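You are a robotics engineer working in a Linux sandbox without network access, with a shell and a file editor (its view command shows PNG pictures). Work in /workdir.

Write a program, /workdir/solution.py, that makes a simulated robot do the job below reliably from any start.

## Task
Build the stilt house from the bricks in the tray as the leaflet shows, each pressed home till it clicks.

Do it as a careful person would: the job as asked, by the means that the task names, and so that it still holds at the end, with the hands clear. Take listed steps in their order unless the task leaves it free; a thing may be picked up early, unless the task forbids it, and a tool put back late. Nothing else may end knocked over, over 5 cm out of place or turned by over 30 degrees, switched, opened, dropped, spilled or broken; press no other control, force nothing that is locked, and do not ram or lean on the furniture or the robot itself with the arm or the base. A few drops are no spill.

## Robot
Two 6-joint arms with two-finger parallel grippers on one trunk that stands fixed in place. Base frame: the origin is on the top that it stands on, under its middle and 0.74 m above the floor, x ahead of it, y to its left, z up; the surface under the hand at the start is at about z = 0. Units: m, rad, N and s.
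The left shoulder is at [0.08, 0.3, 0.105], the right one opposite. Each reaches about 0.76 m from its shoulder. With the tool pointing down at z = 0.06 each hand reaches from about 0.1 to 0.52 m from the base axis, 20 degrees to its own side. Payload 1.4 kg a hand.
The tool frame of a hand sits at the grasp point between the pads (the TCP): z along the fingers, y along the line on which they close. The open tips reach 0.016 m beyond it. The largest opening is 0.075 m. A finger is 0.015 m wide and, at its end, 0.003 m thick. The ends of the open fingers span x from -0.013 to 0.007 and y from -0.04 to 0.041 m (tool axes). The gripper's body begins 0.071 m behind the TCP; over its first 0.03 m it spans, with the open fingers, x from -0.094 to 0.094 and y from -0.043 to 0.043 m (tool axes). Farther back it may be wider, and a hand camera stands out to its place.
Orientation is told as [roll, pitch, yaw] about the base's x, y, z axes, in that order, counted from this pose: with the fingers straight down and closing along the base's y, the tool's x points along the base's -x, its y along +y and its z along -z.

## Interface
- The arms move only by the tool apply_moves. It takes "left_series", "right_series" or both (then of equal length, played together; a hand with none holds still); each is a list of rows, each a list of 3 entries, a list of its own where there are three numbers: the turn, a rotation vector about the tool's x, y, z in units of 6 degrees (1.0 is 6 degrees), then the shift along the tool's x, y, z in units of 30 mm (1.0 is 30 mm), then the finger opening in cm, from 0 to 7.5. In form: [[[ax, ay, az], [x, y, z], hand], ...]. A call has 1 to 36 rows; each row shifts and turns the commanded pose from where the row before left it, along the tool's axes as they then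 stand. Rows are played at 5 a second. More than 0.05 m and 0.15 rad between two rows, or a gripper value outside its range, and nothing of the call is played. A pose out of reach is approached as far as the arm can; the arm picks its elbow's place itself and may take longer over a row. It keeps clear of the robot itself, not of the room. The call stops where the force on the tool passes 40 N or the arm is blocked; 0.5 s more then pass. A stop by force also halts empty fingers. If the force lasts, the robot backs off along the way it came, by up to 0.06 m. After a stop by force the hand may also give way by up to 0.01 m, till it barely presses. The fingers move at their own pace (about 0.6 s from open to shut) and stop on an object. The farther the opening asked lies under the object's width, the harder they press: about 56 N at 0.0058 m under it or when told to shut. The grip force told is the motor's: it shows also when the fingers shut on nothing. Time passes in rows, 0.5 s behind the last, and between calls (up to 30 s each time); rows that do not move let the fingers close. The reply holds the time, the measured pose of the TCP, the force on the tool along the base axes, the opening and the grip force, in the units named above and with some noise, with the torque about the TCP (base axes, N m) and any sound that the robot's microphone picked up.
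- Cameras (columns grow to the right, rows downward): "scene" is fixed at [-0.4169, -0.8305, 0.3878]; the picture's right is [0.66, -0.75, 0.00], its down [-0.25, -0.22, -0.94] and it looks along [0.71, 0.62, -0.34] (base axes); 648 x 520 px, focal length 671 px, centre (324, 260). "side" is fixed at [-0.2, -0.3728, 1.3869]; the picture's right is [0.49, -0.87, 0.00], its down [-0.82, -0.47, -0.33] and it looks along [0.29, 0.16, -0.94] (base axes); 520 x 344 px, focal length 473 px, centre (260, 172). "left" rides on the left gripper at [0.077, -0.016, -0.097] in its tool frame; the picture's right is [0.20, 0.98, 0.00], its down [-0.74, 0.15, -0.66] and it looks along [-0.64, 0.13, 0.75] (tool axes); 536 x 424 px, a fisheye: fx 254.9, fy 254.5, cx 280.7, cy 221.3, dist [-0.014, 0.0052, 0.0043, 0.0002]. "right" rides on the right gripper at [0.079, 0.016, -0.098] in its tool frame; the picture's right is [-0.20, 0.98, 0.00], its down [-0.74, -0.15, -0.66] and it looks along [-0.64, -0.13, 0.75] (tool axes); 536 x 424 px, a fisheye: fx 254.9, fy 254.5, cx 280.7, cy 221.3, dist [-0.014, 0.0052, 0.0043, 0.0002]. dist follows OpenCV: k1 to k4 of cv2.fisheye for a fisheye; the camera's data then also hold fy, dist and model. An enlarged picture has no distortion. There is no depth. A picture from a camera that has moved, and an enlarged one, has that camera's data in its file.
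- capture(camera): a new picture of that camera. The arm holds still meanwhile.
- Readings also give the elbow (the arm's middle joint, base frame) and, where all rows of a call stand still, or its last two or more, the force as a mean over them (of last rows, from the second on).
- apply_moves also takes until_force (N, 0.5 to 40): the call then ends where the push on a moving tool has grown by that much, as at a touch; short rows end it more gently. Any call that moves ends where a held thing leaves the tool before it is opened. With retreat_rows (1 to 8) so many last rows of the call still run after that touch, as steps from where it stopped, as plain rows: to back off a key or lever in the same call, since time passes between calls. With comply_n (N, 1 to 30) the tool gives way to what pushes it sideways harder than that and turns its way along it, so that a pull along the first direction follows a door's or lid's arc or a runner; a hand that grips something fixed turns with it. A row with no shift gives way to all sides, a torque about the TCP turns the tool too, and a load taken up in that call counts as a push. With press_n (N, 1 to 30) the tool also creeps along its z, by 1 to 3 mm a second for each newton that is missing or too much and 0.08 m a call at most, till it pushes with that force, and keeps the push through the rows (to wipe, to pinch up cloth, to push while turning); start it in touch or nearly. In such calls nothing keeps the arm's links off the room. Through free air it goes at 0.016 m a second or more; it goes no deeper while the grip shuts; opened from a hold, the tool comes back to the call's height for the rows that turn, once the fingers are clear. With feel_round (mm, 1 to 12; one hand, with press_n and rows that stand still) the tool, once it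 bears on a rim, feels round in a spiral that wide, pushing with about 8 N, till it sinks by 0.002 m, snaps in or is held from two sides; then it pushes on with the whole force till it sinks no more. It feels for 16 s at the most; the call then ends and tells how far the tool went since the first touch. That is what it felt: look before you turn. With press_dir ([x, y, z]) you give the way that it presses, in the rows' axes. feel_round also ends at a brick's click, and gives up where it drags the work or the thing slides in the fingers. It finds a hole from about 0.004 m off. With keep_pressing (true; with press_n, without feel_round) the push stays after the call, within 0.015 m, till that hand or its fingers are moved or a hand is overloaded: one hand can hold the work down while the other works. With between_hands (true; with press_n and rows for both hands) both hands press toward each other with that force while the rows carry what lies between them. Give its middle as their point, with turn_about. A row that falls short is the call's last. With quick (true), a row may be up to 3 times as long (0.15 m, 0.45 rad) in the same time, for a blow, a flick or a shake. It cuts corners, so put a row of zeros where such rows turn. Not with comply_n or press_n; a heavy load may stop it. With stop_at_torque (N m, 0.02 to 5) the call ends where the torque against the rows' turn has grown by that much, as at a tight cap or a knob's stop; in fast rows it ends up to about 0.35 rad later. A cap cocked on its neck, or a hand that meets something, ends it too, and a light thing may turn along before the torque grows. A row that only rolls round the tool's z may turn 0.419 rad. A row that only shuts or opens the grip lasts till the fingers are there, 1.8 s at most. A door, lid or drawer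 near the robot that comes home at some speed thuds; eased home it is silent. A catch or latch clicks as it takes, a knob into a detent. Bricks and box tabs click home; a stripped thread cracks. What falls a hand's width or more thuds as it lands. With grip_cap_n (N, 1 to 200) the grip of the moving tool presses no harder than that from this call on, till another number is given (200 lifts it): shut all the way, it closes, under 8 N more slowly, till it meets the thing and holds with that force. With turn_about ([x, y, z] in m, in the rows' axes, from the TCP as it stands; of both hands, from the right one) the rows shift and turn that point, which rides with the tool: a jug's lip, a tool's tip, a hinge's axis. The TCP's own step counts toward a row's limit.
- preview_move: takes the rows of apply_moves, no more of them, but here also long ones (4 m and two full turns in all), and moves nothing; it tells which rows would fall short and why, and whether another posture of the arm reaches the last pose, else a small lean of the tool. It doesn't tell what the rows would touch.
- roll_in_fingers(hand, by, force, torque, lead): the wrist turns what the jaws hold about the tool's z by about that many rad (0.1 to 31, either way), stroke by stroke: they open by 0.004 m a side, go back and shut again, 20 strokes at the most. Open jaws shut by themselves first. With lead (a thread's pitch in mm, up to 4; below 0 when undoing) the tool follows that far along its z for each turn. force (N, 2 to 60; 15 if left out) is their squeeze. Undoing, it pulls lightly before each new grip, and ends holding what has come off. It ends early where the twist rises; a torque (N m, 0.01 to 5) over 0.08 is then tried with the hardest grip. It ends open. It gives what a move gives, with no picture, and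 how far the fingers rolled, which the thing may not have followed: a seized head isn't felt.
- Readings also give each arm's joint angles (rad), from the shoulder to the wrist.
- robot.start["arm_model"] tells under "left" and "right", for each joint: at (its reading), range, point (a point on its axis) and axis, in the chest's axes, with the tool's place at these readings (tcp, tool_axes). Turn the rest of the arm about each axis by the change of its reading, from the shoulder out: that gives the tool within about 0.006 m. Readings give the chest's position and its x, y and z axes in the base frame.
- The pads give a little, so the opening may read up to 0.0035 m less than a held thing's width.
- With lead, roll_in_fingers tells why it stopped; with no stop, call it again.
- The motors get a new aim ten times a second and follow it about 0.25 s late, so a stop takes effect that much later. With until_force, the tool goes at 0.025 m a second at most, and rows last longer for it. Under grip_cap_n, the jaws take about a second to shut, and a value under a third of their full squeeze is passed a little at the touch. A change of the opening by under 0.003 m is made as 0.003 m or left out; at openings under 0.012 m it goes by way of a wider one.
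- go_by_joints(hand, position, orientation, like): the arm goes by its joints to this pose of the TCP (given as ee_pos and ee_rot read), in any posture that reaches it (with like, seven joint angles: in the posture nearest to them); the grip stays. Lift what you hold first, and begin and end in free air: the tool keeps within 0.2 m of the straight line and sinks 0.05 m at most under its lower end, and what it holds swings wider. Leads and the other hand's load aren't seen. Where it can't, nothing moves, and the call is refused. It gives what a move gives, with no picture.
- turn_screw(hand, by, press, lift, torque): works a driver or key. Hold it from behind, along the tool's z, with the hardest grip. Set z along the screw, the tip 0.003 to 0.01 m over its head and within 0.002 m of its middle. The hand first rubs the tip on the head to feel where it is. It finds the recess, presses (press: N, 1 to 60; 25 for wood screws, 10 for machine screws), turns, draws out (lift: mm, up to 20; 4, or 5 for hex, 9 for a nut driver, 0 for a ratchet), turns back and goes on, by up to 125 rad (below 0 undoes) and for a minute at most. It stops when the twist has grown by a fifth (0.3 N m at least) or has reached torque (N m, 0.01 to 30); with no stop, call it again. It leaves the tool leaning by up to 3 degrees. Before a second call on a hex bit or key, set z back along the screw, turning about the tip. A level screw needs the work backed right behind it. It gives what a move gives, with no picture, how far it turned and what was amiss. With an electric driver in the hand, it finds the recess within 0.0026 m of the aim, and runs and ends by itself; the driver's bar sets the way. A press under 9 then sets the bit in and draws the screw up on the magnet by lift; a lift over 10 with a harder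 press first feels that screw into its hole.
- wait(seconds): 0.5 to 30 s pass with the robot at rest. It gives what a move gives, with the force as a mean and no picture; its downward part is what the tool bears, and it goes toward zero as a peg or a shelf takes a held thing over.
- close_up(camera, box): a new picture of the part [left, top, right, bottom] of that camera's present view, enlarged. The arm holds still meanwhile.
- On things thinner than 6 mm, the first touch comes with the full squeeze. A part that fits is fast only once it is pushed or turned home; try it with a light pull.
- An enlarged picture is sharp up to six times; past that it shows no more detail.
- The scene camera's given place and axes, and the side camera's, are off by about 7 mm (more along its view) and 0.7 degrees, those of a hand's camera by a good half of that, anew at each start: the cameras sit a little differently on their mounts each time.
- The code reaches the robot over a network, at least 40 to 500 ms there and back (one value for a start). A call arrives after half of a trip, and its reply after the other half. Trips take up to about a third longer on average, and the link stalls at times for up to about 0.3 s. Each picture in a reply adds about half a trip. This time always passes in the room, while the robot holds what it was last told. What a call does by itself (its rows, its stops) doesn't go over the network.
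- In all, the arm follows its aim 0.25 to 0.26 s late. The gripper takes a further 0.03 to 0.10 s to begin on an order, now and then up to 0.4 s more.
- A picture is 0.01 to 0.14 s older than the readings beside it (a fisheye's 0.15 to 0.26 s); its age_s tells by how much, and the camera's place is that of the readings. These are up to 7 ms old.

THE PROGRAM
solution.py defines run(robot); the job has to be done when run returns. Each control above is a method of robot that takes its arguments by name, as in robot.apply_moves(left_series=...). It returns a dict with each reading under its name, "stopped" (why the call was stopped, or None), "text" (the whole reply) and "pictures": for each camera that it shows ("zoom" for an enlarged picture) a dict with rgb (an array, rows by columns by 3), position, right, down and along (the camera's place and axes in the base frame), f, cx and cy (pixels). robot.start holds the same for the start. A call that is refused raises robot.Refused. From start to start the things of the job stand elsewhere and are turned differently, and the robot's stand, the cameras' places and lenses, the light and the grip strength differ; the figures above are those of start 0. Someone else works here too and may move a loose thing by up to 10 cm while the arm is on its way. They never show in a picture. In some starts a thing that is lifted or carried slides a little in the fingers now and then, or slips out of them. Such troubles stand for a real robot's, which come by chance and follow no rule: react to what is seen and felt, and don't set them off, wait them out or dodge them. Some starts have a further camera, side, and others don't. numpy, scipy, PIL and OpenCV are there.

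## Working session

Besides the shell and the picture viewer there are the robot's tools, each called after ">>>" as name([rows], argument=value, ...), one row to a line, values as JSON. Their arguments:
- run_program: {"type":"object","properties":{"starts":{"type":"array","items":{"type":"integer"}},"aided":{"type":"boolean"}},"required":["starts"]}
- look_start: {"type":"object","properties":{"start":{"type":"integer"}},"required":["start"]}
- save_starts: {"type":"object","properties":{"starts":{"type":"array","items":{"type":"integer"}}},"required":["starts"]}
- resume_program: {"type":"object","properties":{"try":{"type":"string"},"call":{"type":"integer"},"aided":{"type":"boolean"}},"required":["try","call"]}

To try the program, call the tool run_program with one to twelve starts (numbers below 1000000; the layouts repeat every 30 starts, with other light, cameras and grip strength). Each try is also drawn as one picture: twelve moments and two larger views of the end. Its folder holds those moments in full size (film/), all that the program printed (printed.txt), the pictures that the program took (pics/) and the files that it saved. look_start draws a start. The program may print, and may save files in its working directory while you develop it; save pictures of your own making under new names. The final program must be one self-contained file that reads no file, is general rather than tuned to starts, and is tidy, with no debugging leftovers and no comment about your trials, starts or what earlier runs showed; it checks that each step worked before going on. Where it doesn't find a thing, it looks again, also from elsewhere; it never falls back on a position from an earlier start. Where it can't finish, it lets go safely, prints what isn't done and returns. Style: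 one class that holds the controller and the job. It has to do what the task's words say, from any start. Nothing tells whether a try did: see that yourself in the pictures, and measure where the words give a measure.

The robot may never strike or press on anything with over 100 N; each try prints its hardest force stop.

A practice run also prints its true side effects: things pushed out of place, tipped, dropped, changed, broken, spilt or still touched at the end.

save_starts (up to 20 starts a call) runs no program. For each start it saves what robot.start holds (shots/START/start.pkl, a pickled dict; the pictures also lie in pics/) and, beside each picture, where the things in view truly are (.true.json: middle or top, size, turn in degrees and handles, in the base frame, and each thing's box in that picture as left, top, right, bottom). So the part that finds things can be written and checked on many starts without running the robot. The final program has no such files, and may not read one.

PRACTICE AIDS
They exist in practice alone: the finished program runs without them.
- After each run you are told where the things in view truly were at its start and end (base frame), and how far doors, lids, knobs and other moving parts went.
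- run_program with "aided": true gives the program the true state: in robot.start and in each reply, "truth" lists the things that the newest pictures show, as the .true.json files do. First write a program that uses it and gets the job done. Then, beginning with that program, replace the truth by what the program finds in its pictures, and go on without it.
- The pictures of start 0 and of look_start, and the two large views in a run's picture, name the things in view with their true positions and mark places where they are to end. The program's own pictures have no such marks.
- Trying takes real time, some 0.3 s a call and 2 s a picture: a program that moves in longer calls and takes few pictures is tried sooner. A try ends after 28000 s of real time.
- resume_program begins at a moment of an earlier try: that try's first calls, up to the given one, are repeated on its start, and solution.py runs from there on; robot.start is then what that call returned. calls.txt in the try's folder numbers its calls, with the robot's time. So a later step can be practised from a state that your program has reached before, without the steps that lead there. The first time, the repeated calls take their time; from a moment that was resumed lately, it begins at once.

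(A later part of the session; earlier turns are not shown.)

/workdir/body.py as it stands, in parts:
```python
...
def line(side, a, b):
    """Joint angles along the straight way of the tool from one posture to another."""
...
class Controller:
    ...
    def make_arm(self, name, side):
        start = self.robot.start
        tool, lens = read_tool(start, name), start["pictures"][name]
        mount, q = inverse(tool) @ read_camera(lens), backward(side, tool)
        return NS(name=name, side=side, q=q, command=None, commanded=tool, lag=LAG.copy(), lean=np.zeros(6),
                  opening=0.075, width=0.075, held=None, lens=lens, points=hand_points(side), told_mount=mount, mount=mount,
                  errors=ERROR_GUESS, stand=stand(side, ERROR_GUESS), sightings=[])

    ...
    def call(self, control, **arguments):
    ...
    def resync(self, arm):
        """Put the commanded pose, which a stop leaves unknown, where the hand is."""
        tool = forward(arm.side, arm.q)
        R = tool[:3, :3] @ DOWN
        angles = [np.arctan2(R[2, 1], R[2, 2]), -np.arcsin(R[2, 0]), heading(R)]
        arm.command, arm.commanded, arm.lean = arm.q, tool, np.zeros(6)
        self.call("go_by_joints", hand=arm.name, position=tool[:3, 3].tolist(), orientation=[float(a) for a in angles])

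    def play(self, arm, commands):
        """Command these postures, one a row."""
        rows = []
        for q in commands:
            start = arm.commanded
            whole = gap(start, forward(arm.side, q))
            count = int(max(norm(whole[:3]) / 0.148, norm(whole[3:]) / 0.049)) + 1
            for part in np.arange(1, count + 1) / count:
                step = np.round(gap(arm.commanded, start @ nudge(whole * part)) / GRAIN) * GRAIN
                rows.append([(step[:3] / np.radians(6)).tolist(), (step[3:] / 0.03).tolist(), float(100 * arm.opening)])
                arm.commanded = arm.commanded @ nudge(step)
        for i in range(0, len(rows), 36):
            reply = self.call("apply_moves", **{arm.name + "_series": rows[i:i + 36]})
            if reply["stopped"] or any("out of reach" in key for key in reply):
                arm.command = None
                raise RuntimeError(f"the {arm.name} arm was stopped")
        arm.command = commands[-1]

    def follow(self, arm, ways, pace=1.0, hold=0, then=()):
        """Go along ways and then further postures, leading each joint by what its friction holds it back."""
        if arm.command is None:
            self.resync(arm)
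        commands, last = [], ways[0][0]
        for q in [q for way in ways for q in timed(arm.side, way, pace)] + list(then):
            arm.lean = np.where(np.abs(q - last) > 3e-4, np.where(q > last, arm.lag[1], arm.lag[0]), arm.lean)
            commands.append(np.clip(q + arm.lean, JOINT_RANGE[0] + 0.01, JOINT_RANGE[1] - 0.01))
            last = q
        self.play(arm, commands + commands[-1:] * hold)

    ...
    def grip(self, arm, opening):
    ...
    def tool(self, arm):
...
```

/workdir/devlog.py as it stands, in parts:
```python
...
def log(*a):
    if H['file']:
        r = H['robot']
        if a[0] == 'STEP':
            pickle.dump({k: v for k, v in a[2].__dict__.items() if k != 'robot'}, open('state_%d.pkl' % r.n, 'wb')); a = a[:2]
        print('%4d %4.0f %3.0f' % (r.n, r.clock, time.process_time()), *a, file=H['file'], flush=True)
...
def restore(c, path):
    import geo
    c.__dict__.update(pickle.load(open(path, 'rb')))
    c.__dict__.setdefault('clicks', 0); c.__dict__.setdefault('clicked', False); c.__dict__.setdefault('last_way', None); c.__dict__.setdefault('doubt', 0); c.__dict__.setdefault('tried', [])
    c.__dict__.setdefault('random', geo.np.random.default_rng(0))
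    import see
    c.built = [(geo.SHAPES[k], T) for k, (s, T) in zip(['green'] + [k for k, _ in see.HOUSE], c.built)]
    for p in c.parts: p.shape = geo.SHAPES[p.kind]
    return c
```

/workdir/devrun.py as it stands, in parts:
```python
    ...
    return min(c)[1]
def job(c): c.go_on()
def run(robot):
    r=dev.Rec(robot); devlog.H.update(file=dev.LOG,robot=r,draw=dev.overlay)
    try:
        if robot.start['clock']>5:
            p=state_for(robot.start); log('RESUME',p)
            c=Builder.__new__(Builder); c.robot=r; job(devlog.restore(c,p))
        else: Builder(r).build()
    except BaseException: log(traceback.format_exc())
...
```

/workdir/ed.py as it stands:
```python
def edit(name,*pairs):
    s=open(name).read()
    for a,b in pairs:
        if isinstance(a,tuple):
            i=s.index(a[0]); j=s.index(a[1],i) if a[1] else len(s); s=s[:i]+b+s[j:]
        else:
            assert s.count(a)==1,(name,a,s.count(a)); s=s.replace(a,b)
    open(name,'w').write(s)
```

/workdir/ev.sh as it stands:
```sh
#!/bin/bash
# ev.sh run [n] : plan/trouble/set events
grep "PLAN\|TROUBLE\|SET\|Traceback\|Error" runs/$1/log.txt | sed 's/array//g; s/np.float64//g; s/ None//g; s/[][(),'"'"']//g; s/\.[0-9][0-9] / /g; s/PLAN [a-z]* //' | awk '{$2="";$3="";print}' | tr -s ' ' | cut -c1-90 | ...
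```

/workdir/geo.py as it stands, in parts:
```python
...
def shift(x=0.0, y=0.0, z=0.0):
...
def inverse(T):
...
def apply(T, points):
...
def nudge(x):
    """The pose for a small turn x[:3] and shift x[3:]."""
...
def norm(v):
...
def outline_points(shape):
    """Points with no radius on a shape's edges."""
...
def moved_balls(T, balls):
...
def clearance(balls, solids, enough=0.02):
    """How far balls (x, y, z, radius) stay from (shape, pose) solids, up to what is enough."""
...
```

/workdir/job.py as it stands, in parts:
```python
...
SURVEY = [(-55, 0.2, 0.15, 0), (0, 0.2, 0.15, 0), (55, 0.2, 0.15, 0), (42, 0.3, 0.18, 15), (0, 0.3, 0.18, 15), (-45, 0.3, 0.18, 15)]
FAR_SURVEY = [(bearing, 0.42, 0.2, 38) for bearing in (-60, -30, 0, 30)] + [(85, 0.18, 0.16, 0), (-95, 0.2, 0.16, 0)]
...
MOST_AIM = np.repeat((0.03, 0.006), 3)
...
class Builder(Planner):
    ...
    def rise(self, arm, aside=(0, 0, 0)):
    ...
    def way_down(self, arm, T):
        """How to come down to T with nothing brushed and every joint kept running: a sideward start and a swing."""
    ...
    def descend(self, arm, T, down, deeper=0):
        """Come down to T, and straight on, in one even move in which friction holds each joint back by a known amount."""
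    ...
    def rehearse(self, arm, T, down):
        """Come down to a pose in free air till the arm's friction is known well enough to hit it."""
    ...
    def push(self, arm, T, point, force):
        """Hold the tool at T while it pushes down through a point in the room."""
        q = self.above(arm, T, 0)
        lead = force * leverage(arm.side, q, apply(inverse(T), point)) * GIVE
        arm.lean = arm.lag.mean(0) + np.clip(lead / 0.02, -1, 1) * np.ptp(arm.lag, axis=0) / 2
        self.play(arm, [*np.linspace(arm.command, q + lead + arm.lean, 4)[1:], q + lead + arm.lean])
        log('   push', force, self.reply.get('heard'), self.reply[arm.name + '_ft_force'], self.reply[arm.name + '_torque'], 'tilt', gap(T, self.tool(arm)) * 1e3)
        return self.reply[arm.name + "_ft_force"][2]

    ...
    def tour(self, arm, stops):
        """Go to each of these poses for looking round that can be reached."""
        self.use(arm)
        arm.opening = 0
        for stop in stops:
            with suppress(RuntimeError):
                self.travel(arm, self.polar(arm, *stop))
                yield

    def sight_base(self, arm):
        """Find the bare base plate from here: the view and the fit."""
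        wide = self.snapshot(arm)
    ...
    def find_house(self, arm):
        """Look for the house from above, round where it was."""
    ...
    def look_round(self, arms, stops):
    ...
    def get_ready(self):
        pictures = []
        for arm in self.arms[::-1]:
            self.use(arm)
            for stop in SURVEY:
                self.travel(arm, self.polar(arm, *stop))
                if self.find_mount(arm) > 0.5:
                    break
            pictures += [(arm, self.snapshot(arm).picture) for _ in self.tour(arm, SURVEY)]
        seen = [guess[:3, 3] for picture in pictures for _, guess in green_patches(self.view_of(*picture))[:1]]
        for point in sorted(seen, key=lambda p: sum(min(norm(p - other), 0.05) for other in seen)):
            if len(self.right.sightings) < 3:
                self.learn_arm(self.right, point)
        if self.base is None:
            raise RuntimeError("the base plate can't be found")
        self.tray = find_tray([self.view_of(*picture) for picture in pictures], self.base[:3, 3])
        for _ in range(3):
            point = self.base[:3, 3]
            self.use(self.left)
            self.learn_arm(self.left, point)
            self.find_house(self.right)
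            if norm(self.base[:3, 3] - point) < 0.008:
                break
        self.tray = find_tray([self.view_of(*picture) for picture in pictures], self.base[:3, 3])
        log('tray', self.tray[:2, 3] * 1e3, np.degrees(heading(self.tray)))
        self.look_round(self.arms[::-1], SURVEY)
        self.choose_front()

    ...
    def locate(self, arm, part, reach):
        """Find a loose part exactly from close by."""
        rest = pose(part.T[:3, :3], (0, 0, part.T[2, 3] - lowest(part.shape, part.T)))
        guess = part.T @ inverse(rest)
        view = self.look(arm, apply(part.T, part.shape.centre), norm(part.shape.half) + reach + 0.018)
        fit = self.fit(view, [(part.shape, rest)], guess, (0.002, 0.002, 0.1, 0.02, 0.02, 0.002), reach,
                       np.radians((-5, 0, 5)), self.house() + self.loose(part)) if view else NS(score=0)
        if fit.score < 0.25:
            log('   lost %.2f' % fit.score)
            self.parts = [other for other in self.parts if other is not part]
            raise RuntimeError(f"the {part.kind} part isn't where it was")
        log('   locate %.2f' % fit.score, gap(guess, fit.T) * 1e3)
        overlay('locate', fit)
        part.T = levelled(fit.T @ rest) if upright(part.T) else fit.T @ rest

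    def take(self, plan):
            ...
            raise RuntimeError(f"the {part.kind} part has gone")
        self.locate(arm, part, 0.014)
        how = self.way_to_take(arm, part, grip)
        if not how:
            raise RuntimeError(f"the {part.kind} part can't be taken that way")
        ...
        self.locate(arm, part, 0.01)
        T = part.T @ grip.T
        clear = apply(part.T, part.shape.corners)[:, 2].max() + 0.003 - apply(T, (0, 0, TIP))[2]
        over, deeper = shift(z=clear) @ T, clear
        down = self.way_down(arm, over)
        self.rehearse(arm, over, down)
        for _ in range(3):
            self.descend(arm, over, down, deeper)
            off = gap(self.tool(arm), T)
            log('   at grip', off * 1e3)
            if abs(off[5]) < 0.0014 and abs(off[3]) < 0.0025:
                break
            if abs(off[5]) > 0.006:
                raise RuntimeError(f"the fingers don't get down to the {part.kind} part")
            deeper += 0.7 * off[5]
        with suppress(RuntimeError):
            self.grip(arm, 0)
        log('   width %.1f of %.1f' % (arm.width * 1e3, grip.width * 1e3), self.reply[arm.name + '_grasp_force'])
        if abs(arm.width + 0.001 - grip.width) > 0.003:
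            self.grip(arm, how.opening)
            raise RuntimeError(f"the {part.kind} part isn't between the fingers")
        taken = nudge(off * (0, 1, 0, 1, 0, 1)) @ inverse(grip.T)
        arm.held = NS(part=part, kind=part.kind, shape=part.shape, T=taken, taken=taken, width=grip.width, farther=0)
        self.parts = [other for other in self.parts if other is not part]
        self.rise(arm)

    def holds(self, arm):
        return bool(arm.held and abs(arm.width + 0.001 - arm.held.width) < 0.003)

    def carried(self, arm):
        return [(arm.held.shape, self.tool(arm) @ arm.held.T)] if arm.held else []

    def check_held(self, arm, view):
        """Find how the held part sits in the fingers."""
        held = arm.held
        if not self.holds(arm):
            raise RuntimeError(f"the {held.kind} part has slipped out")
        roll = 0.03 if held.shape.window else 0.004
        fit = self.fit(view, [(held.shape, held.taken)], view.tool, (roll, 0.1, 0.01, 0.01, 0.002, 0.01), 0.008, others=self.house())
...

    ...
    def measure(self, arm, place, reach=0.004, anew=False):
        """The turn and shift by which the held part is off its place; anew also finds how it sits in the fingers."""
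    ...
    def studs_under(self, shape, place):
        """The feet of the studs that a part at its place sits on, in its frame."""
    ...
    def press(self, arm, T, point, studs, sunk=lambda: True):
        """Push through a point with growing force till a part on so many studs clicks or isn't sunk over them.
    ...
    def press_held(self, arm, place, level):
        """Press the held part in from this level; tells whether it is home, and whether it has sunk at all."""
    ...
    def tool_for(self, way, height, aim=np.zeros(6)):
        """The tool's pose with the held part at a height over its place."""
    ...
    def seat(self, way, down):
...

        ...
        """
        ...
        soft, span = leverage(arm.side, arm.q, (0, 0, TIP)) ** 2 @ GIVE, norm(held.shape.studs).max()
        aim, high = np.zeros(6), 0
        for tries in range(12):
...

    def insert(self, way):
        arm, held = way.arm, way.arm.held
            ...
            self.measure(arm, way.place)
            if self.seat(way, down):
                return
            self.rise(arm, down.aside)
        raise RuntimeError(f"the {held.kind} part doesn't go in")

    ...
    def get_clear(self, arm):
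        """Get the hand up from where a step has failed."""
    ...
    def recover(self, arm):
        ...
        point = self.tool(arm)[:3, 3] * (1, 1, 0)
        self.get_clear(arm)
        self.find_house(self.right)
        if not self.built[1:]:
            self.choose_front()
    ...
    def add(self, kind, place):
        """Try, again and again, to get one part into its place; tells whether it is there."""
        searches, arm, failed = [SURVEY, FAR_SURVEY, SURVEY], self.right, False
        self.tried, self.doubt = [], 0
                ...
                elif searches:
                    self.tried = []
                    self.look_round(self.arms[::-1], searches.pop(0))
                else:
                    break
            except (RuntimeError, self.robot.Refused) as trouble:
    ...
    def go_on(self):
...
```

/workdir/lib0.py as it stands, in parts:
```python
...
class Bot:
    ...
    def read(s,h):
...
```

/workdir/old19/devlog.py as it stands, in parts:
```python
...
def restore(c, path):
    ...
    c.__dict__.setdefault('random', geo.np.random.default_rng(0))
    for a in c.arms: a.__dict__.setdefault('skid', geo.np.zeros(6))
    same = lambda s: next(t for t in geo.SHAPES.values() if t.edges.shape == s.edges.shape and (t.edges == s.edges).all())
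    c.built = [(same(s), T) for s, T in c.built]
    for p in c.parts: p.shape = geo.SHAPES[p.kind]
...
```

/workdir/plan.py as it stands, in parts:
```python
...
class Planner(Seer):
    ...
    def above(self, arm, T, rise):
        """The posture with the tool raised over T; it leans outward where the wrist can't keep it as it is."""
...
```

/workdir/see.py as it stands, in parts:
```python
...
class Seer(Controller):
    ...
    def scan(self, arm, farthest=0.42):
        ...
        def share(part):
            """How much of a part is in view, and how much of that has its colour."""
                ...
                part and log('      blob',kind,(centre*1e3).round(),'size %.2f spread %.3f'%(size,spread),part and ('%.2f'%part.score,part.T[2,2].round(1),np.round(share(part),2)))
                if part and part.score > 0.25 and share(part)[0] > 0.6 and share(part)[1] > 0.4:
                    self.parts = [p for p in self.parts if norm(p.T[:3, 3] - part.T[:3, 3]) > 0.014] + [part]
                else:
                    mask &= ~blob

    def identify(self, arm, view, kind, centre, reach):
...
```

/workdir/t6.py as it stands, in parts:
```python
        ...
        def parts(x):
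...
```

```bash
cd /workdir && f(){ echo == $1; awk -v a=$2 -v b=$3 '$1>=a && $1<=b' runs/$1/log.txt | sed 's/np.float64//g; s/array//g' | cut -c1-170; }; f 028_start147 284 345; f 028_start139 263 288; f 028_start145 116 134; f 028_start147 600 620; f 028_start126 165 187
```

```text
== 028_start147
 284  440  34    width 40.1 of 41.2 58.2
 290  452  34 PLAN beige ('beige', 'right', 'direct', ([340.66,  80.87]), (5.2), 'lean 0')
 294  463  34    locate 0.44 [  0.32   0.29 -12.04   0.16   1.38  -0.8 ]
 296  466  34    locate 0.45 [ 0.2   0.07 -5.89  2.71 -1.78 -0.35]
 297  469  35    rehearse [ 1.62 -4.06  2.18 -0.36 -0.61  1.55]
 298  472  35    at grip [-6.77 -4.6   2.73  0.67  2.68 -0.77]
 299  473  35    width 44.0 of 41.2 57.9
 300  474  35 TROUBLE the beige part isn't between the fingers None None
 304  481  36    house 0.48 [ 2.42  3.75 -0.42 -0.63 -0.99 -1.35]
 309  488  36       blob white [511.  72.  27.] size 0.43 spread 0.033 ('0.23', (1.0), ([0.03, 0.  ]))
 309  488  36 PLAN beige ('beige', 'right', 'direct', ([343.53,  80.47]), (5.5), 'lean 0')
 312  492  37    locate 0.44 [ 0.36  0.33  0.51 -1.61  0.39  0.37]
 314  494  37    locate 0.43 [ 0.28 -0.12  6.3  -1.17  1.42  0.23]
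 315  498  37    rehearse [-4.23  1.19 -5.03  0.02  0.4   0.87]
 316  500  37    at grip [-1.86 -4.83  0.95 -0.3   0.72 -0.37]
 317  502  37    width 46.6 of 41.2 58.1
 318  503  37 TROUBLE the beige part isn't between the fingers None None
 322  509  38    house 0.48 [2.78 4.   0.28 0.2  0.01 0.1 ]
 327  517  39       blob white [510.  72.  27.] size 0.44 spread 0.031 ('0.22', (1.0), ([0.08, 0.  ]))
 327  517  39 PLAN beige ('beige', 'left', ([360.66,  60.87]), ([340.75,  82.29]), (4.6), 'lean 0')
 331  528  40    locate 0.55 [-0.29 -0.46  0.79 -0.34 -0.9  -0.07]
 333  531  40    locate 0.54 [-0.02 -0.62  3.05  1.29  1.83 -0.12]
 334  534  40    rehearse [-0.76 -2.75 -0.09  0.01  0.82 -0.59]
 335  537  40    at grip [-2.2   0.88  1.1   0.57  0.22  0.71]
 336  539  40    width 46.7 of 47.6 58.0
 339  543  40    held 0.50 [-1.64 -6.93 11.26 -0.18  0.06  0.35]
 342  549  40 PLAN beige ('beige', 'right', 'direct', ([360.66,  60.87]), (6.0), 'lean 0')
== 028_start139
 263  346  29    inspect 0.51 0.50 [ 0.38 -1.45 -0.07  0.11 -0.07  0.31] house [-3.25  0.85 -0.31  1.24]
 263  346  29 SET beige 1 0.3
 263  346  29 STEP 6
 263  346  29 PLAN beige ('beige', 'right', 'direct', ([349.21,  52.01]), (5.0), 'lean 0')
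 266  352  30    locate 0.47 [ 1.35  0.49  3.51 -3.32  2.53  1.73]
 268  354  30    locate 0.48 [ 1.42  0.31 -2.9   0.58  0.63 -0.13]
 269  357  30    rehearse [-6.09  9.46  3.73 -0.76  2.16  4.02]
 270  359  30    rehearse [-5.32  6.18 -1.22 -0.59  1.11  3.45]
 271  362  30    rehearse [-3.41  4.98 -0.25  1.66  0.55  0.73]
 272  364  30    at grip [-0.27  6.66  1.02  0.94  0.18 -0.09]
 273  366  30    width 46.2 of 41.2 58.7
 274  366  30 TROUBLE the beige part isn't between the fingers None None
 278  372  31    house 0.55 [ 1.72  5.05 -2.82  0.31  1.14 -1.13]
 282  380  31 PLAN beige ('beige', 'right', 'direct', ([346.47,  55.16]), (5.4), 'lean 0')
 285  382  31    locate 0.47 [ 1.14  0.53 -8.12  1.26 -2.39  0.  ]
 287  384  32    locate 0.46 [ 1.57  0.31 -0.02  2.04  1.38 -0.05]
 288  387  32    rehearse [ 3.46 -4.54  2.72 -1.07 -0.92 -0.2 ]
== 028_start145
 116  132  19       blob grey [ 346. -735.   16.] size 0.47 spread 0.002 ('0.23', (-0.0), ([1.  , 0.35]))
 116  132  19 parts [('yellow', 172, -29, 0.28, 1), ('blue', 287, 70, 0.45, 1), ('yellow', 219, -119, 0.35, 1), ('red', 336, -463, 0.56, 1), ('brown', 395, -585, 0.55, 1)
 116  132  22 STEP 1
 116  132  22 PLAN brown ('brown', 'right', 'direct', ([ 194.97, -525.85]), (1.5), 'lean 0')
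 119  139  23       blob brown [ 270. -549.   16.] size 0.84 spread 0.004 ('0.57', (1.0), ([1.  , 0.81]))
 119  139  23 TROUBLE the brown part has gone None None
 122  143  23    house 0.58 [-1.13 -1.01  0.98 -0.97 -0.24  0.36]
 125  149  26       blob grey [ 387. -654.   16.] size 0.41 spread 0.002 ('0.41', (1.0), ([0.73, 0.69]))
 128  153  27       blob grey [ 361. -735.   16.] size 0.94 spread 0.043 ('0.14', (1.0), ([0.87, 0.4 ]))
 129  153  28       blob white [ 338. -741.   27.] size 0.36 spread 0.016 ('0.40', (1.0), ([0.96, 0.48]))
 129  153  29 PLAN brown ('brown', 'right', 'direct', ([ 260.41, -619.89]), (1.7), 'lean 0')
 132  159  29    locate 0.55 [-0.09 -0.02 -1.75  0.49 -1.72  1.12]
 134  161  29    locate 0.54 [-0.08 -0.12  1.96  0.6   0.35 -0.93]
== 028_start147
 602 1014  63    held 0.49 [ -1.44 -11.01   1.47   0.51   0.09  -0.57]
 605 1021  63 PLAN red ('red', 'right', 'direct', ([340.66, 120.87]), (2.1), 'lean 14')
 609 1032  64       blob white [458.  31.  27.] size 0.42 spread 0.008 ('0.19', (1.0), ([0.34, 0.32]))
 609 1032  64 TROUBLE the red part has gone None None
 612 1036  65    house 0.43 [ 0.22 -0.94 -6.21 -0.09  0.56  0.06]
 615 1040  66       blob red [281. 196.  16.] size 0.35 spread 0.003 ('0.50', (1.0), ([1.  , 0.39]))
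 618 1044  66       blob red [257. 185.  16.] size 0.34 spread 0.002 ('0.52', (1.0), ([0.96, 0.5 ]))
 618 1044  67 PLAN red ('red', 'right', ([260.65, 160.87]), ([272.62, 187.  ]), (1.9), 'lean 30')
== 028_start126
 165  265  20    inspect 0.44 0.43 [-5.14  2.52  1.41  0.12  0.08  0.41] house [-1.18  0.47 -0.08  1.53]
 165  265  20 SET brown 1 0.4
 165  265  20 STEP 3
 165  265  21 PLAN brown ('brown', 'right', 'direct', ([ 384.69, -513.66]), (1.7), 'lean 0')
 168  273  21    locate 0.51 [-0.09  0.07 -9.91 -5.52 -0.06  2.45]
 170  276  21    locate 0.55 [-0.    0.24  2.18 -0.29 -0.05  0.45]
 171  279  21    rehearse [ 1.22  1.5  -4.07  0.56 -0.   -0.99]
 172  282  21    at grip [1.89 0.37 0.19 0.48 1.05 0.43]
 173  284  21    width 0.0 of 31.6 43.1
 174  286  21 TROUBLE the brown part isn't between the fingers None None
 178  293  22    house 0.45 [ 2.4  -1.99  2.06 -1.63 -1.69  0.01]
 181  298  22       blob brown [ 358. -596.   16.] size 0.72 spread 0.002 ('0.55', (1.0), ([1. , 0.7]))
 182  298  22       blob white [ 672. -389.   27.] size 0.69 spread 0.013 ('0.20', (1.0), ([0.73, 0.06]))
 183  298  23       blob white [ 678. -472.   27.] size 0.50 spread 0.001 ('0.29', (1.0), ([0.  , 0.48]))
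 185  304  23 PLAN brown ('brown', 'right', 'direct', ([ 357.54, -598.17]), (2.1), 'lean 0')
```

```bash
cd /workdir && python3 - <<'E'
from ed import edit
edit('body.py',
("q=q, command=None, commanded=tool","q=q, command=q, commanded=tool"),
("""        self.call("go_by_joints", hand=arm.name, position=tool[:3, 3].tolist(), orientation=[float(a) for a in angles])""",
"""        with suppress(self.robot.Refused):
            self.call("go_by_joints", hand=arm.name, position=tool[:3, 3].tolist(), orientation=[float(a) for a in angles])"""),
("                arm.command = None\n","                log('   stopped', reply['stopped'], [reply[key] for key in reply if 'out of reach' in key])\n                self.resync(arm)\n"),
("""        if arm.command is None:
            self.resync(arm)
        commands, last""","        commands, last"),
("""        if arm.command is None:
            self.resync(arm)
        arm.opening =""","        arm.opening ="))
edit('see.py',
("""                if part and part.score > 0.25 and share(part)[0] > 0.6 and share(part)[1] > 0.4:
                    self.parts = [p for p in self.parts if norm(p.T[:3, 3] - part.T[:3, 3]) > 0.014] + [part]
                else:
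                    mask &= ~blob
""","""                if not (part and part.score > 0.25 and share(part)[0] > 0.6 and share(part)[1] > 0.4 and self.note(part)):
                    mask &= ~blob

    def note(self, part):
        \"\"\"Put a part in the stead of the known ones that take up its place, unless one of them was seen much better.\"\"\"
        outline = moved_balls(part.T, outline_points(part.shape))
        rivals = [other for other in self.parts if norm(other.T[:3, 3] - part.T[:3, 3]) < 0.014
                  or other.kind == part.kind and clearance(outline, [(other.shape, other.T)]) < 0.002]
        if any(other.score > part.score + 0.15 for other in rivals):
            return False
        self.forget(*rivals)
        self.parts.append(part)
        return True

    def forget(self, *parts):
        self.parts = [other for other in self.parts if all(other is not part for part in parts)]
"""))
edit('job.py',
("""        self.play(arm, [*np.linspace(arm.command, q + lead + arm.lean, 4)[1:], q + lead + arm.lean])
""","""        with suppress(RuntimeError):
            self.play(arm, [*np.linspace(arm.command, q + lead + arm.lean, 4)[1:], q + lead + arm.lean])
"""),
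("""        pictures = []
        for arm in self.arms[::-1]:
""","""        pictures = []
        for arm in self.arms:
            self.resync(arm)
        for arm in self.arms[::-1]:
"""),
("""            self.parts = [other for other in self.parts if other is not part]
            raise""","""            self.forget(part)
            raise"""),
(("        T = part.T @ grip.T\n        clear =","    def holds("),'''        T = part.T @ grip.T
        clear = apply(part.T, part.shape.corners)[:, 2].max() + 0.003 - apply(T, (0, 0, TIP))[2]
        over = shift(z=clear) @ T
        down = self.way_down(arm, over)
        self.rehearse(arm, over, down)
        for _ in range(3 if grip.on_studs else 1):
            off = self.reach_down(arm, over, down, clear)
            with suppress(RuntimeError):
                self.grip(arm, 0)
            log('   width %.1f of %.1f' % (arm.width * 1e3, grip.width * 1e3), self.reply[arm.name + '_grasp_force'])
            wider = arm.width + 0.001 - grip.width
            if abs(wider) < 0.003:
                taken = nudge(off * (0, 1, 0, 1, 0, 1)) @ inverse(grip.T)
                arm.held = NS(part=part, kind=part.kind, shape=part.shape, T=taken, taken=taken, width=grip.width, farther=0)
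                self.forget(part)
                return self.rise(arm)
            self.grip(arm, how.opening)
            clear -= 0.0014 * np.sign(wider)
        raise RuntimeError(f"the {part.kind} part isn't between the fingers")

    def reach_down(self, arm, over, down, depth):
        """Bring the open fingers down to a depth under a pose; tells by how much they fall short of it."""
        deeper = depth
        for _ in range(3):
            self.descend(arm, over, down, deeper)
            off = gap(self.tool(arm), shift(z=-depth) @ over)
            log('   at grip', off * 1e3)
            if abs(off[5]) > 0.006:
                raise RuntimeError("the fingers don't get down round a part")
            if abs(off[5]) < 0.0014 and abs(off[3]) < 0.0025:
                break
            deeper += 0.7 * off[5]
        return off

'''),
(("        aim, high = np.zeros(6), 0","    def insert("),'''        aim, off, odd = np.zeros(6), np.ones(6), 0
        for tries in range(12):
            beside = np.r_[0, 0, 0, down.aside @ (self.base @ place)[:3, :3]] * (tries == 0)
            self.descend(arm, self.tool_for(way, 0.005, aim + beside), down, 0.0006 + (4 + odd) * soft)
            landed = gap(self.base @ place, self.tool(arm) @ held.T) - beside
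            before, off = off, self.measure(arm, place)
            level, miss = self.level(held.shape, place, off), norm(off[3:5]) + abs(off[2]) * span
            aim = np.clip(aim - max(0.4, 0.9 - 0.2 * tries) * landed * (0, 0, 1, 1, 1, 0), -MOST_AIM, MOST_AIM)
            if self.clicked or tries and (level < -0.00055 and miss < 0.0018 or level < 0.0012 and miss < 0.0006):
                home, sunk = self.press_held(arm, place, level)
                if home or sunk:
                    return home
            elif abs(level) > 0.0042 or odd > 2:
                break
            elif tries and level > 0.0006 or norm((off - before)[3:5]) < 0.00015:
                odd += 1
                if self.caught(way):
                    return True
            else:
                step = -(0.5 if tries else 1) * level / (self.tool(arm)[2, :3] @ held.ray)
                held.T, held.farther, odd = shift(*held.ray * step) @ held.T, held.farther + step, 0
        return False

    def caught(self, way):
        """Lift the held part a little. If the house comes along, the part is over its studs: lower it again and press it in."""
        arm, base, start = way.arm, self.base, self.tool(way.arm)
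        self.follow(arm, [line(arm.side, arm.q, self.above(arm, start, 0.014))], pace=0.2, hold=1)
        with suppress(RuntimeError):
            self.measure(arm, way.place, 0.012)
            if norm((self.base - base)[:3, 3]) < 0.006:
                return False
        self.base = base
        self.check_grip(arm)
        log('   caught')
        self.follow(arm, [line(arm.side, arm.q, self.above(arm, start, 0))], pace=0.2, hold=1)
        studs = self.studs_under(way.shape, way.place)
        self.press(arm, shift(z=-0.002) @ start, apply(base @ way.place, studs.mean(0)), len(studs))
        return True

'''),
("""            if self.seat(way, down):
                return
""","""            with suppress(RuntimeError):
                if self.seat(way, down):
                    return
            if self.clicked or self.caught(way):
                return
"""),
("""    def carried(self, arm):""","""    def check_grip(self, arm):
        if not self.holds(arm):
            raise RuntimeError(f"the {arm.held.kind} part has slipped out")

    def carried(self, arm):"""),
("""        if not self.holds(arm):
            raise RuntimeError(f"the {held.kind} part has slipped out")
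        roll =""","""        self.check_grip(arm)
        roll ="""),
("""        if not self.holds(arm):
            raise RuntimeError(f"the {held.kind} part has slipped out")
        T = shift(z=0.003)""","""        self.check_grip(arm)
        T = shift(z=0.003)"""),
("""        if not self.holds(arm):
            raise RuntimeError(f"the {held.kind} part has slipped out")
        centre =""","""        self.check_grip(arm)
        centre ="""),
("""        self.get_clear(arm)
        self.find_house(self.right)""","""        self.get_clear(arm)
        self.resync(arm)
        self.find_house(self.right)"""),
("[SURVEY, FAR_SURVEY, SURVEY], self.right","[SURVEY, FAR_SURVEY, SURVEY + FAR_SURVEY], self.right"),
("""                    self.tried = []
                    self.look_round(""","""                    self.tried = []
                    if searches[0] is not FAR_SURVEY:
                        self.parts = []
                    self.look_round("""))
edit('devlog.py',("    for p in c.parts: p.shape","    for a in c.arms:\n        if a.command is None: a.command = a.q\n    for p in c.parts: p.shape"))
E
python3 -c "import job" && python3 - <<'E'
s=open('/workdir/devrun.py').read()
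s=s.replace("def job(c): c.go_on()",'''def job(c):
    orig=c.press_held
    def ph(arm,place,level):
        log('TEST level %.1f'%(level*1e3)); return c.caught(c.W), False
    seat=c.seat
    def st(way,down): c.W=way; return seat(way,down)
    c.press_held=ph; c.seat=st
    c.go_on()''')
s=s.replace("pickle.dump","pickle.dump")
open('/workdir/solution.py','w').write(s)
E
sed -i "s/if k != 'robot'}/if k not in ('robot', 'press_held', 'seat', 'W')}/" devlog.py; grep STEP runs/028_start148/log.txt | tr '\n' ' '
```

```text
 119  148  20 STEP 1  146  193  22 STEP 2  169  228  23 STEP 3  196  271  25 STEP 4  248  358  29 STEP 5  319  463  34 STEP 6  360  542  37 STEP 7  387  582  39 STEP 8  417  630  41 STEP 9  443  671  43 STEP 10  488  752  47 STEP 11  519  800  49 STEP 12  552  850  51 STEP 13  585  901  53 STEP 14  610  943  55 STEP 15 
```

>>> resume_program(try="028_start148", call=319)

```text
start 148: the program ran to its end; ended at 892 s after 290 calls; force stops 0; side effects: none; picture: runs/029_start148/film.png
truly, at the start (base frame, m): green base plate middle [0.364, -0.194, 0.009], turned 127.0 degrees; brown two-by-two brick middle [0.293, -0.339, 0.016], turned -99.0 degrees; brown two-by-two brick middle [0.181, -0.439, 0.012], turned 90.0 degrees; brown two-by-two brick middle [0.281, 0.232, 0.012], turned -120.0 degrees; brown two-by-two brick middle [0.427, -0.368, 0.016], turned -7.0 degrees; beige three-by-six building plate middle [0.398, -0.457, 0.009], turned -16.0 degrees; beige three-by-six building plate middle [0.397, 0.122, 0.009], turned 170.0 degrees; white one-by-four window frame middle [0.091, 0.059, 0.021], turned -175.0 degrees; white one-by-four window frame middle [0.271, -0.517, 0.025], turned -11.0 degrees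; yellow one-by-four window frame middle [0.296, 0.017, 0.025], turned 36.0 degrees; yellow one-by-four window frame middle [0.408, 0.24, 0.021], turned -19.0 degrees; red three-by-four sloped brick middle [0.368, -0.337, 0.016], turned -177.0 degrees; red three-by-four sloped brick middle [0.368, 0.012, 0.016], turned 3.0 degrees; black two-by-four building plate middle [0.24, -0.457, 0.009], turned 88.0 degrees; grey two-by-two sloped brick middle [0.239, -0.318, 0.016], turned 91.0 degrees; blue two-by-two brick middle [0.261, 0.12, 0.016], turned -159.0 degrees
truly, at the end (base frame, m): green base plate middle [0.363, -0.197, 0.009], turned 127.0 degrees; brown two-by-two brick middle [0.417, -0.216, 0.022], turned -143.0 degrees; brown two-by-two brick middle [0.379, -0.165, 0.022], turned 127.0 degrees; brown two-by-two brick middle [0.328, -0.204, 0.022], turned -143.0 degrees; brown two-by-two brick middle [0.366, -0.255, 0.022], turned 37.0 degrees; beige three-by-six building plate middle [0.392, -0.195, 0.035], turned -53.0 degrees; beige three-by-six building plate middle [0.345, -0.21, 0.04], turned -53.0 degrees; white one-by-four window frame middle [0.091, 0.059, 0.021], turned -175.0 degrees; white one-by-four window frame middle [0.271, -0.517, 0.025], turned -11.0 degrees; yellow one-by-four window frame middle [0.296, 0.017, 0.025], turned 36.0 degrees; yellow one-by-four window frame middle [0.408, 0.24, 0.021], turned -19.0 degrees; red three-by-four sloped brick middle [0.369, -0.337, 0.016], turned -177.0 degrees; red three-by-four sloped brick middle [0.368, 0.013, 0.016], turned 3.0 degrees; black two-by-four building plate middle [0.24, -0.457, 0.009], turned 88.0 degrees; grey two-by-two sloped brick middle [0.239, -0.318, 0.016], turned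 91.0 degrees; blue two-by-two brick middle [0.261, 0.12, 0.016], turned -159.0 degrees
Not built in: beige, white, white, yellow, yellow, red, red, black, grey, blue
```

```bash
cd /workdir && head -60 runs/029_start148/log.txt | sed 's/np.float64//g; s/array//g' | cut -c1-190; ./ev.sh 029_start148 30
```

```text
   0    0   1 RESUME /workdir/runs/028_start148/state_319.pkl
   0    0   1 STEP 6
   0    0   2 PLAN beige ('beige', 'left', ([136.74, -18.41]), ([393.31, 139.28]), (3.7), 'lean 0')
   4  471   2    locate 0.39 [-0.02 -0.01  1.31  0.83 -4.08  1.74]
   6  473   3    locate 0.37 [ 0.25  0.1  -3.14 -0.26  0.29 -0.59]
   7  476   3    rehearse [-0.49 -6.53  2.22  0.66 -0.42 -1.69]
   8  479   3    at grip [-0.61  3.58 -0.21  1.34  0.63  1.48]
   9  482   3    at grip [-4.91 -2.1   0.81  0.79 -0.26  0.8 ]
  10  484   3    width 46.8 of 47.6 50.2
  13  490   3    held 0.38 [-0.73 -8.12 -5.22 -0.27  0.12 -0.72]
  16  496   3 PLAN beige ('beige', 'right', 'direct', ([136.73, -18.41]), (4.7), 'lean 0')
  20  507   3    locate 0.39 [ 0.22  0.07 14.24 -1.21  3.52 -0.54]
  22  509   4    locate 0.38 [ 0.35  0.01 -1.36  0.44  0.52 -0.31]
  23  512   4    rehearse [-0.2  -1.55 -1.66  0.31 -0.76 -0.13]
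  24  515   4    at grip [ 0.74  3.37  0.71  0.23 -0.56  0.06]
  25  516   4    width 40.3 of 41.2 50.2
  28  523   4    held 0.40 [-1.   -0.77 -5.84  0.56 -0.23 -0.46]
  28  523   4    measure 0.42 off [-26.87  10.06   8.52  -0.56  -6.04  22.43] level 17.5 F1 house [-6.5  -0.01  1.55 -0.28]
  29  526   4    rehearse [ 3.42  1.5  -1.29  0.62 -0.93  0.15]
  30  526   4    measure 0.45 off [-3.38  2.52 -6.68  0.61 -1.18  9.06] level 4.5 F1 house [ 7.46 -0.42 -1.35 -0.14]
  32  530   5    measure 0.43 off [-4.89  7.93  1.14 -1.58 -5.42  4.57] level -0.2 F10 house [-0.78 -0.04  0.11 -0.12]
  34  533   5    measure 0.43 off [-6.61  7.99 -2.21  0.11  0.2   4.84] level 0.0 F10 house [ 1.78  0.01 -0.07 -0.26]
  34  533   5 TEST level 0.0
  36  535   5    measure 0.41 off [-7.43  4.39 -5.08 -0.51 -0.24 17.21] level 12.5 F-2 house [-0.78  0.41  0.05  0.63]
  38  538   5    measure 0.43 off [-1.53  7.65 -5.57  1.39 -0.1   4.87] level 0.1 F8 house [ 2.63 -0.31  0.44 -0.65]
  40  541   5    measure 0.43 off [-1.98  3.51  2.75 -0.95  0.16  5.16] level 0.5 F9 house [-0.62 -0.24 -0.03  0.29]
  42  544   5    measure 0.41 off [ 0.48  6.7   4.63 -0.38  0.79  6.7 ] level 1.9 F10 house [ 0.99 -0.03 -0.07 -0.19]
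  44  546   6    measure 0.41 off [ 0.81  2.19  4.19 -0.85  0.25 20.14] level 15.5 F-2 house [-2.2   0.36 -0.33  0.58]
  46  550   6    measure 0.43 off [-5.56  5.6  -0.24 -0.99 -0.53  4.56] level -0.2 F10 house [ 1.56 -0.39  0.55 -0.68]
  48  553   6    measure 0.43 off [-2.31  6.27 -2.26  0.57 -0.42  4.71] level -0.0 F10 house [ 0.27  0.15 -0.22  0.06]
  50  556   6    measure 0.43 off [-3.44  4.44  0.63  0.65 -0.67  4.69] level 0.0 F10 house [-0.05 -0.12  0.02 -0.14]
  52  559   6    measure 0.41 off [-2.1   8.28 -0.09 -0.39  0.72  6.78] level 1.9 F10 house [ 0.07 -0.04 -0.09  0.12]
  54  561   7    measure 0.40 off [-6.6   5.67 -1.3  -1.69  0.39 19.44] level 14.7 F-3 house [-1.51  0.54 -0.7   0.46]
  56  564   7    measure 0.44 off [-4.12  9.07 -1.42 -1.08 -0.9   4.7 ] level -0.2 F11 house [ 1.79 -0.32  1.05 -0.34]
  58  568   7    measure 0.43 off [ 0.89  6.84  0.55  0.13 -0.53  4.81] level 0.0 F11 house [-0.54 -0.04 -0.18 -0.19]
  58  568   7 TEST level 0.0
  60  570   7    measure 0.40 off [ 0.42  2.74  0.03 -1.5  -0.73 18.11] level 13.5 F-3 house [-1.74  0.07 -0.3   0.63]
  62  573   7    measure 0.41 off [-2.39  8.15 -2.83 -0.18  0.8   6.84] level 2.0 F10 house [ 2.08 -0.17  0.01 -0.53]
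  64  575   8    measure 0.40 off [-5.25  5.6  -5.76 -1.15  0.14 19.56] level 14.8 F-4 house [-1.56  0.46 -0.4   0.46]
  66  577   8    measure 0.41 off [-5.28  6.44 -5.81 -2.33 -1.04 32.54] level 27.8 F-3 house [-0.16 -0.2  -0.1  -0.05]
  68  579   8    held 0.41 [-0.93 -0.76 -5.19  0.56 -0.21 -0.5 ]
  68  579   8    measure 0.44 off [-6.88  7.23 -0.78 -3.78 -5.91 51.37] level 46.6 F-3 house [-3.96  1.24  1.28  0.11]
  69  582   8    rehearse [-3.34 -0.8  -0.25  0.3   1.75 -0.27]
  70  582   8    measure 0.42 off [-2.62 -0.68 -5.22  0.4   0.64  9.61] level 5.1 F2 house [ 5.36 -1.54 -0.98 -0.3 ]
  72  585   9    measure 0.42 off [-4.69  8.04  0.98 -1.58 -6.38  4.73] level -0.1 F11 house [-0.87 -0.08  0.36 -0.02]
  74  588   9    measure 0.42 off [-5.77  8.    0.09  0.24  0.23  4.81] level -0.0 F10 house [ 1.39 -0.13 -0.11 -0.33]
  74  588   9 TEST level -0.0
  76  590   9    measure 0.40 off [-10.58   5.67  -2.18   0.78  -0.13  16.68] level 12.0 F-3 house [-1.31  0.13 -0.35  0.86]
  78  593   9    measure 0.43 off [-8.92  6.55 -4.04 -0.57  0.05  4.1 ] level -0.7 F6 house [ 4.1   0.01  0.88 -0.61]
  78  593   9 TEST level -0.7
  80  595   9    measure 0.40 off [-11.38   4.51  -5.7   -0.97   1.11  16.3 ] level 11.6 F-2 house [-1.22  1.41  0.57  0.64]
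  82  598  10    measure 0.45 off [-7.11 10.32 -0.43 -1.07 -0.97  4.87] level -0.0 F9 house [ 1.51 -0.79  0.57 -0.9 ]
  84  602  10    measure 0.44 off [-4.41  7.53 -5.35 -0.55  0.04  3.94] level -0.9 F9 house [ 5.24  0.24 -0.34  0.08]
  84  602  10 TEST level -0.9
  86  604  10    caught
  88  608  10    push 6 None [0.6, -0.3, 13.9] [0.03, -0.39, -0.07] tilt [ 9.61 -2.56  2.5  -0.6  -1.26 -5.09]
  89  609  10    push 12 None [-0.6, -1.0, 20.1] [0.12, -0.5, -0.12] tilt [ 5.58 -4.37  2.5  -1.02 -1.59 -4.9 ]
  90  610  10    push 18 None [-2.6, -2.1, 26.1] [0.2, -0.66, -0.05] tilt [ 0.69 -4.05  2.31 -0.5  -1.96 -4.61]
  91  612  10    push 24 pop [-0.1, -1.6, 30.1] [-0.26, -0.01, 0.01] tilt [12.79  1.77  2.24  0.07 -4.05  1.74]
  92  613  10    push 24 None [-0.6, 0.3, 30.2] [-0.33, 0.04, 0.0] tilt [12.72  1.85  7.24  1.96 -1.48  1.63]
0 beige left 136 -18 393 139 3.7 lean 0
16 beige right direct 136 -18 4.7 lean 0
139 SET beige 0 5.9
139 TROUBLE the beige part hasnt stayed in its place
147 False
187 PLAN beige
220 PLAN beige
289 PLAN beige
```

```bash
cd /workdir && ls runs/029_start148/*.jpg | xargs -n1 basename | tr '\n' ' ' | cut -c1-900; echo; python3 q.py 029_start148 83 92 | cut -c1-150; cat sh.py; python3 sh.py 029_start148 84 86 @0084 @0086
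```

```text
0004_locate.jpg 0006_locate.jpg 0013_held.jpg 0020_locate.jpg 0022_locate.jpg 0028_held.jpg 0028_measure.jpg 0030_measure.jpg 0032_measure.jpg 0034_measure.jpg 0036_measure.jpg 0038_measure.jpg 0040_measure.jpg 0042_measure.jpg 0044_measure.jpg 0046_measure.jpg 0048_measure.jpg 0050_measure.jpg 0052_measure.jpg 0054_measure.jpg 0056_measure.jpg 0058_measure.jpg 0060_measure.jpg 0062_measure.jpg 0064_measure.jpg 0066_measure.jpg 0068_held.jpg 0068_measure.jpg 0070_measure.jpg 0072_measure.jpg 0074_measure.jpg 0076_measure.jpg 0078_measure.jpg 0080_measure.jpg 0082_measure.jpg 0084_measure.jpg 0086_measure.jpg 0100_inspect.jpg 0115_inspect.jpg 0124_inspect.jpg 0139_inspect.jpg 0143_house.jpg 

83 apply 11 0.0 t601.7 [ 353.8 -225.3   54.4] F [2.7, -0.8, 9.4] w40.3 50.2   
85 apply 5 0.0 t603.7 [ 353.2 -226.2   65.9] F [0.3, 0.4, -3.1] w40.3 50.3   
87 apply 5 0.0 t606.1 [ 352.7 -225.6   58.2] F [1.9, -1.1, 7.8] w40.3 49.8   
88 apply 4 0.0 t607.5 [ 353.2 -226.6   57.7] F [0.6, -0.3, 13.9] w40.3 49.9   
89 apply 4 0.0 t609.0 [ 353.2 -227.1   57.4] F [-0.6, -1.0, 20.1] w40.3 50.1   
90 apply 4 0.0 t610.4 [ 352.6 -226.9   57. ] F [-2.6, -2.1, 26.1] w40.3 51.0   
91 apply 4 0.0 t611.9 [ 350.4 -227.7   51. ] F [-0.1, -1.6, 30.1] w40.3 50.0 pop  
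92 apply 4 0.0 t613.3 [ 350.7 -229.    51.1] F [-0.6, 0.3, 30.2] w40.3 50.3   
"""sh.py run n1 n2 ... : recorded pictures (numbers) or overlay files (names) side by side -> v/a.jpg"""
from rec import *; import sys,glob
run=sys.argv[1]; start,calls=load(run); ims=[]
for a in sys.argv[2:]:
    if a.isdigit():
        im=gam(pic(calls,int(a))['rgb'],.65); im=cv2.resize(im,(int(500*im.shape[1]/im.shape[0]),500)); cv2.putText(im,a,(4,20),0,.7,(0,255,255),2)
    else: im=cv2.imread(glob.glob(f'/workdir/runs/{run}/*{a[1:]}_*.jpg')[0])
    ims.append(im)
rows=[[]]
for im in ims:
    if sum(i.shape[1] for i in rows[-1])+im.shape[1]>1650: rows.append([])
    rows[-1].append(im)
rows=[np.hstack(r) for r in rows]; W=max(r.shape[1] for r in rows)
cv2.imwrite('/workdir/v/a.jpg',np.vstack([np.pad(r,((0,0),(0,W-r.shape[1]),(0,0))) for r in rows]))
```

View /workdir/v/a.jpg

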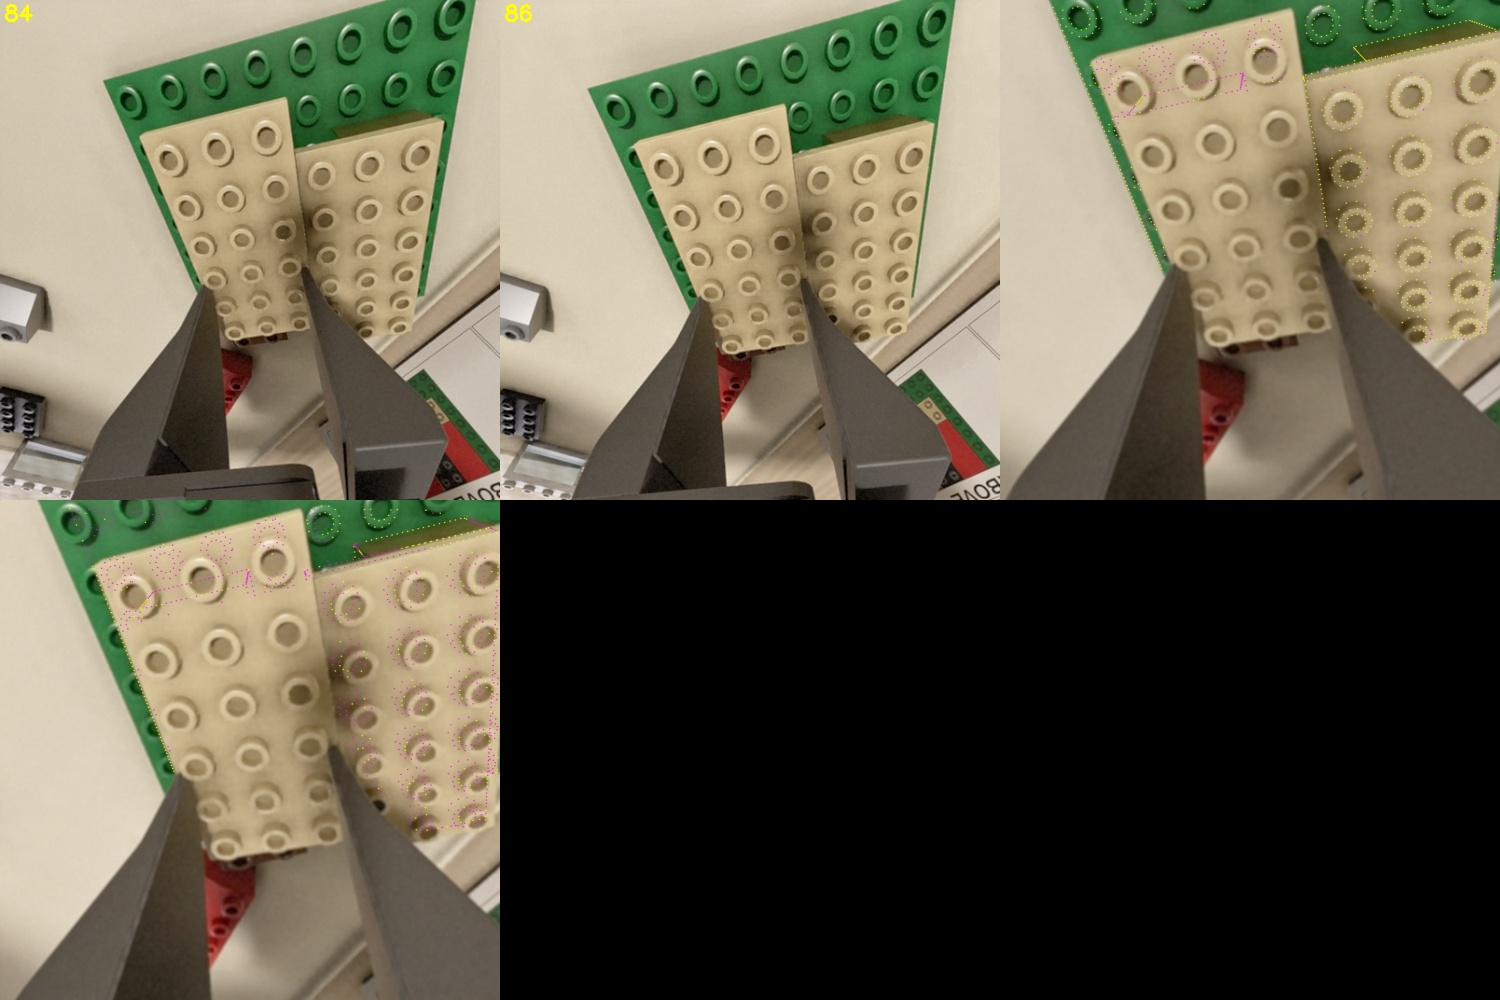

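```bash
cd /workdir && python3 sh.py 029_start148 @0004 @0006 @0013 @0020 @0022 @0028; awk '$1>=319 && $1<=346' runs/028_start148/log.txt | grep "locate\|held\|PLAN" | cut -c1-140; grep -h "blob beige" runs/028_start148/log.txt | cut -c1-140 | head
```

```text
 319  463  34 PLAN beige ('beige', 'left', array([136.74, -18.41]), array([393.31, 139.28]), np.float64(3.7), 'lean 0')
 323  471  35    locate 0.40 [-0.09 -0.16  0.63  1.03 -3.71  1.54]
 325  474  35    locate 0.38 [ 0.08 -0.07 -1.17  0.15 -0.29 -0.01]
 331  487  35    held 0.38 [  0.29  -6.91 -14.14   0.26   0.14  -0.27]
 334  494  35 PLAN beige ('beige', 'right', 'direct', array([136.73, -18.41]), np.float64(4.7), 'lean 0')
 338  505  36    locate 0.54 [  0.95  -0.04  20.06  -2.37 -10.48  -0.76]
 340  507  36    locate 0.51 [ 1.24 -0.13 -0.76  1.48  0.16 -0.04]
 346  521  36    held 0.51 [ 1.89 -5.57  0.38  0.83 -0.13 -0.01]
  75  105  10       blob beige [ 76. 677.   8.] size 0.60 spread 0.018 ('0.36', np.float64(-1.0), array([1.  , 0.49]))
  76  105  10       blob beige [-46. 670.   8.] size 0.32 spread 0.006 ('0.32', np.float64(0.0), array([1. , 0.3]))
  84  111  12       blob beige [397. 141.   8.] size 0.86 spread 0.005 ('0.40', np.float64(1.0), array([1.  , 0.78]))
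  85  111  12       blob beige [409. 227.   8.] size 0.31 spread -0.004 ('0.05', np.float64(1.0), array([0.06, 0.21]))
  96  126  14       blob beige [ 40. 722.   8.] size 0.42 spread -0.013 ('0.13', np.float64(1.0), array([0.  , 0.65]))
 107  130  16       blob beige [ 420. -445.    8.] size 0.97 spread 0.011 ('0.47', np.float64(1.0), array([1.  , 0.96]))
```

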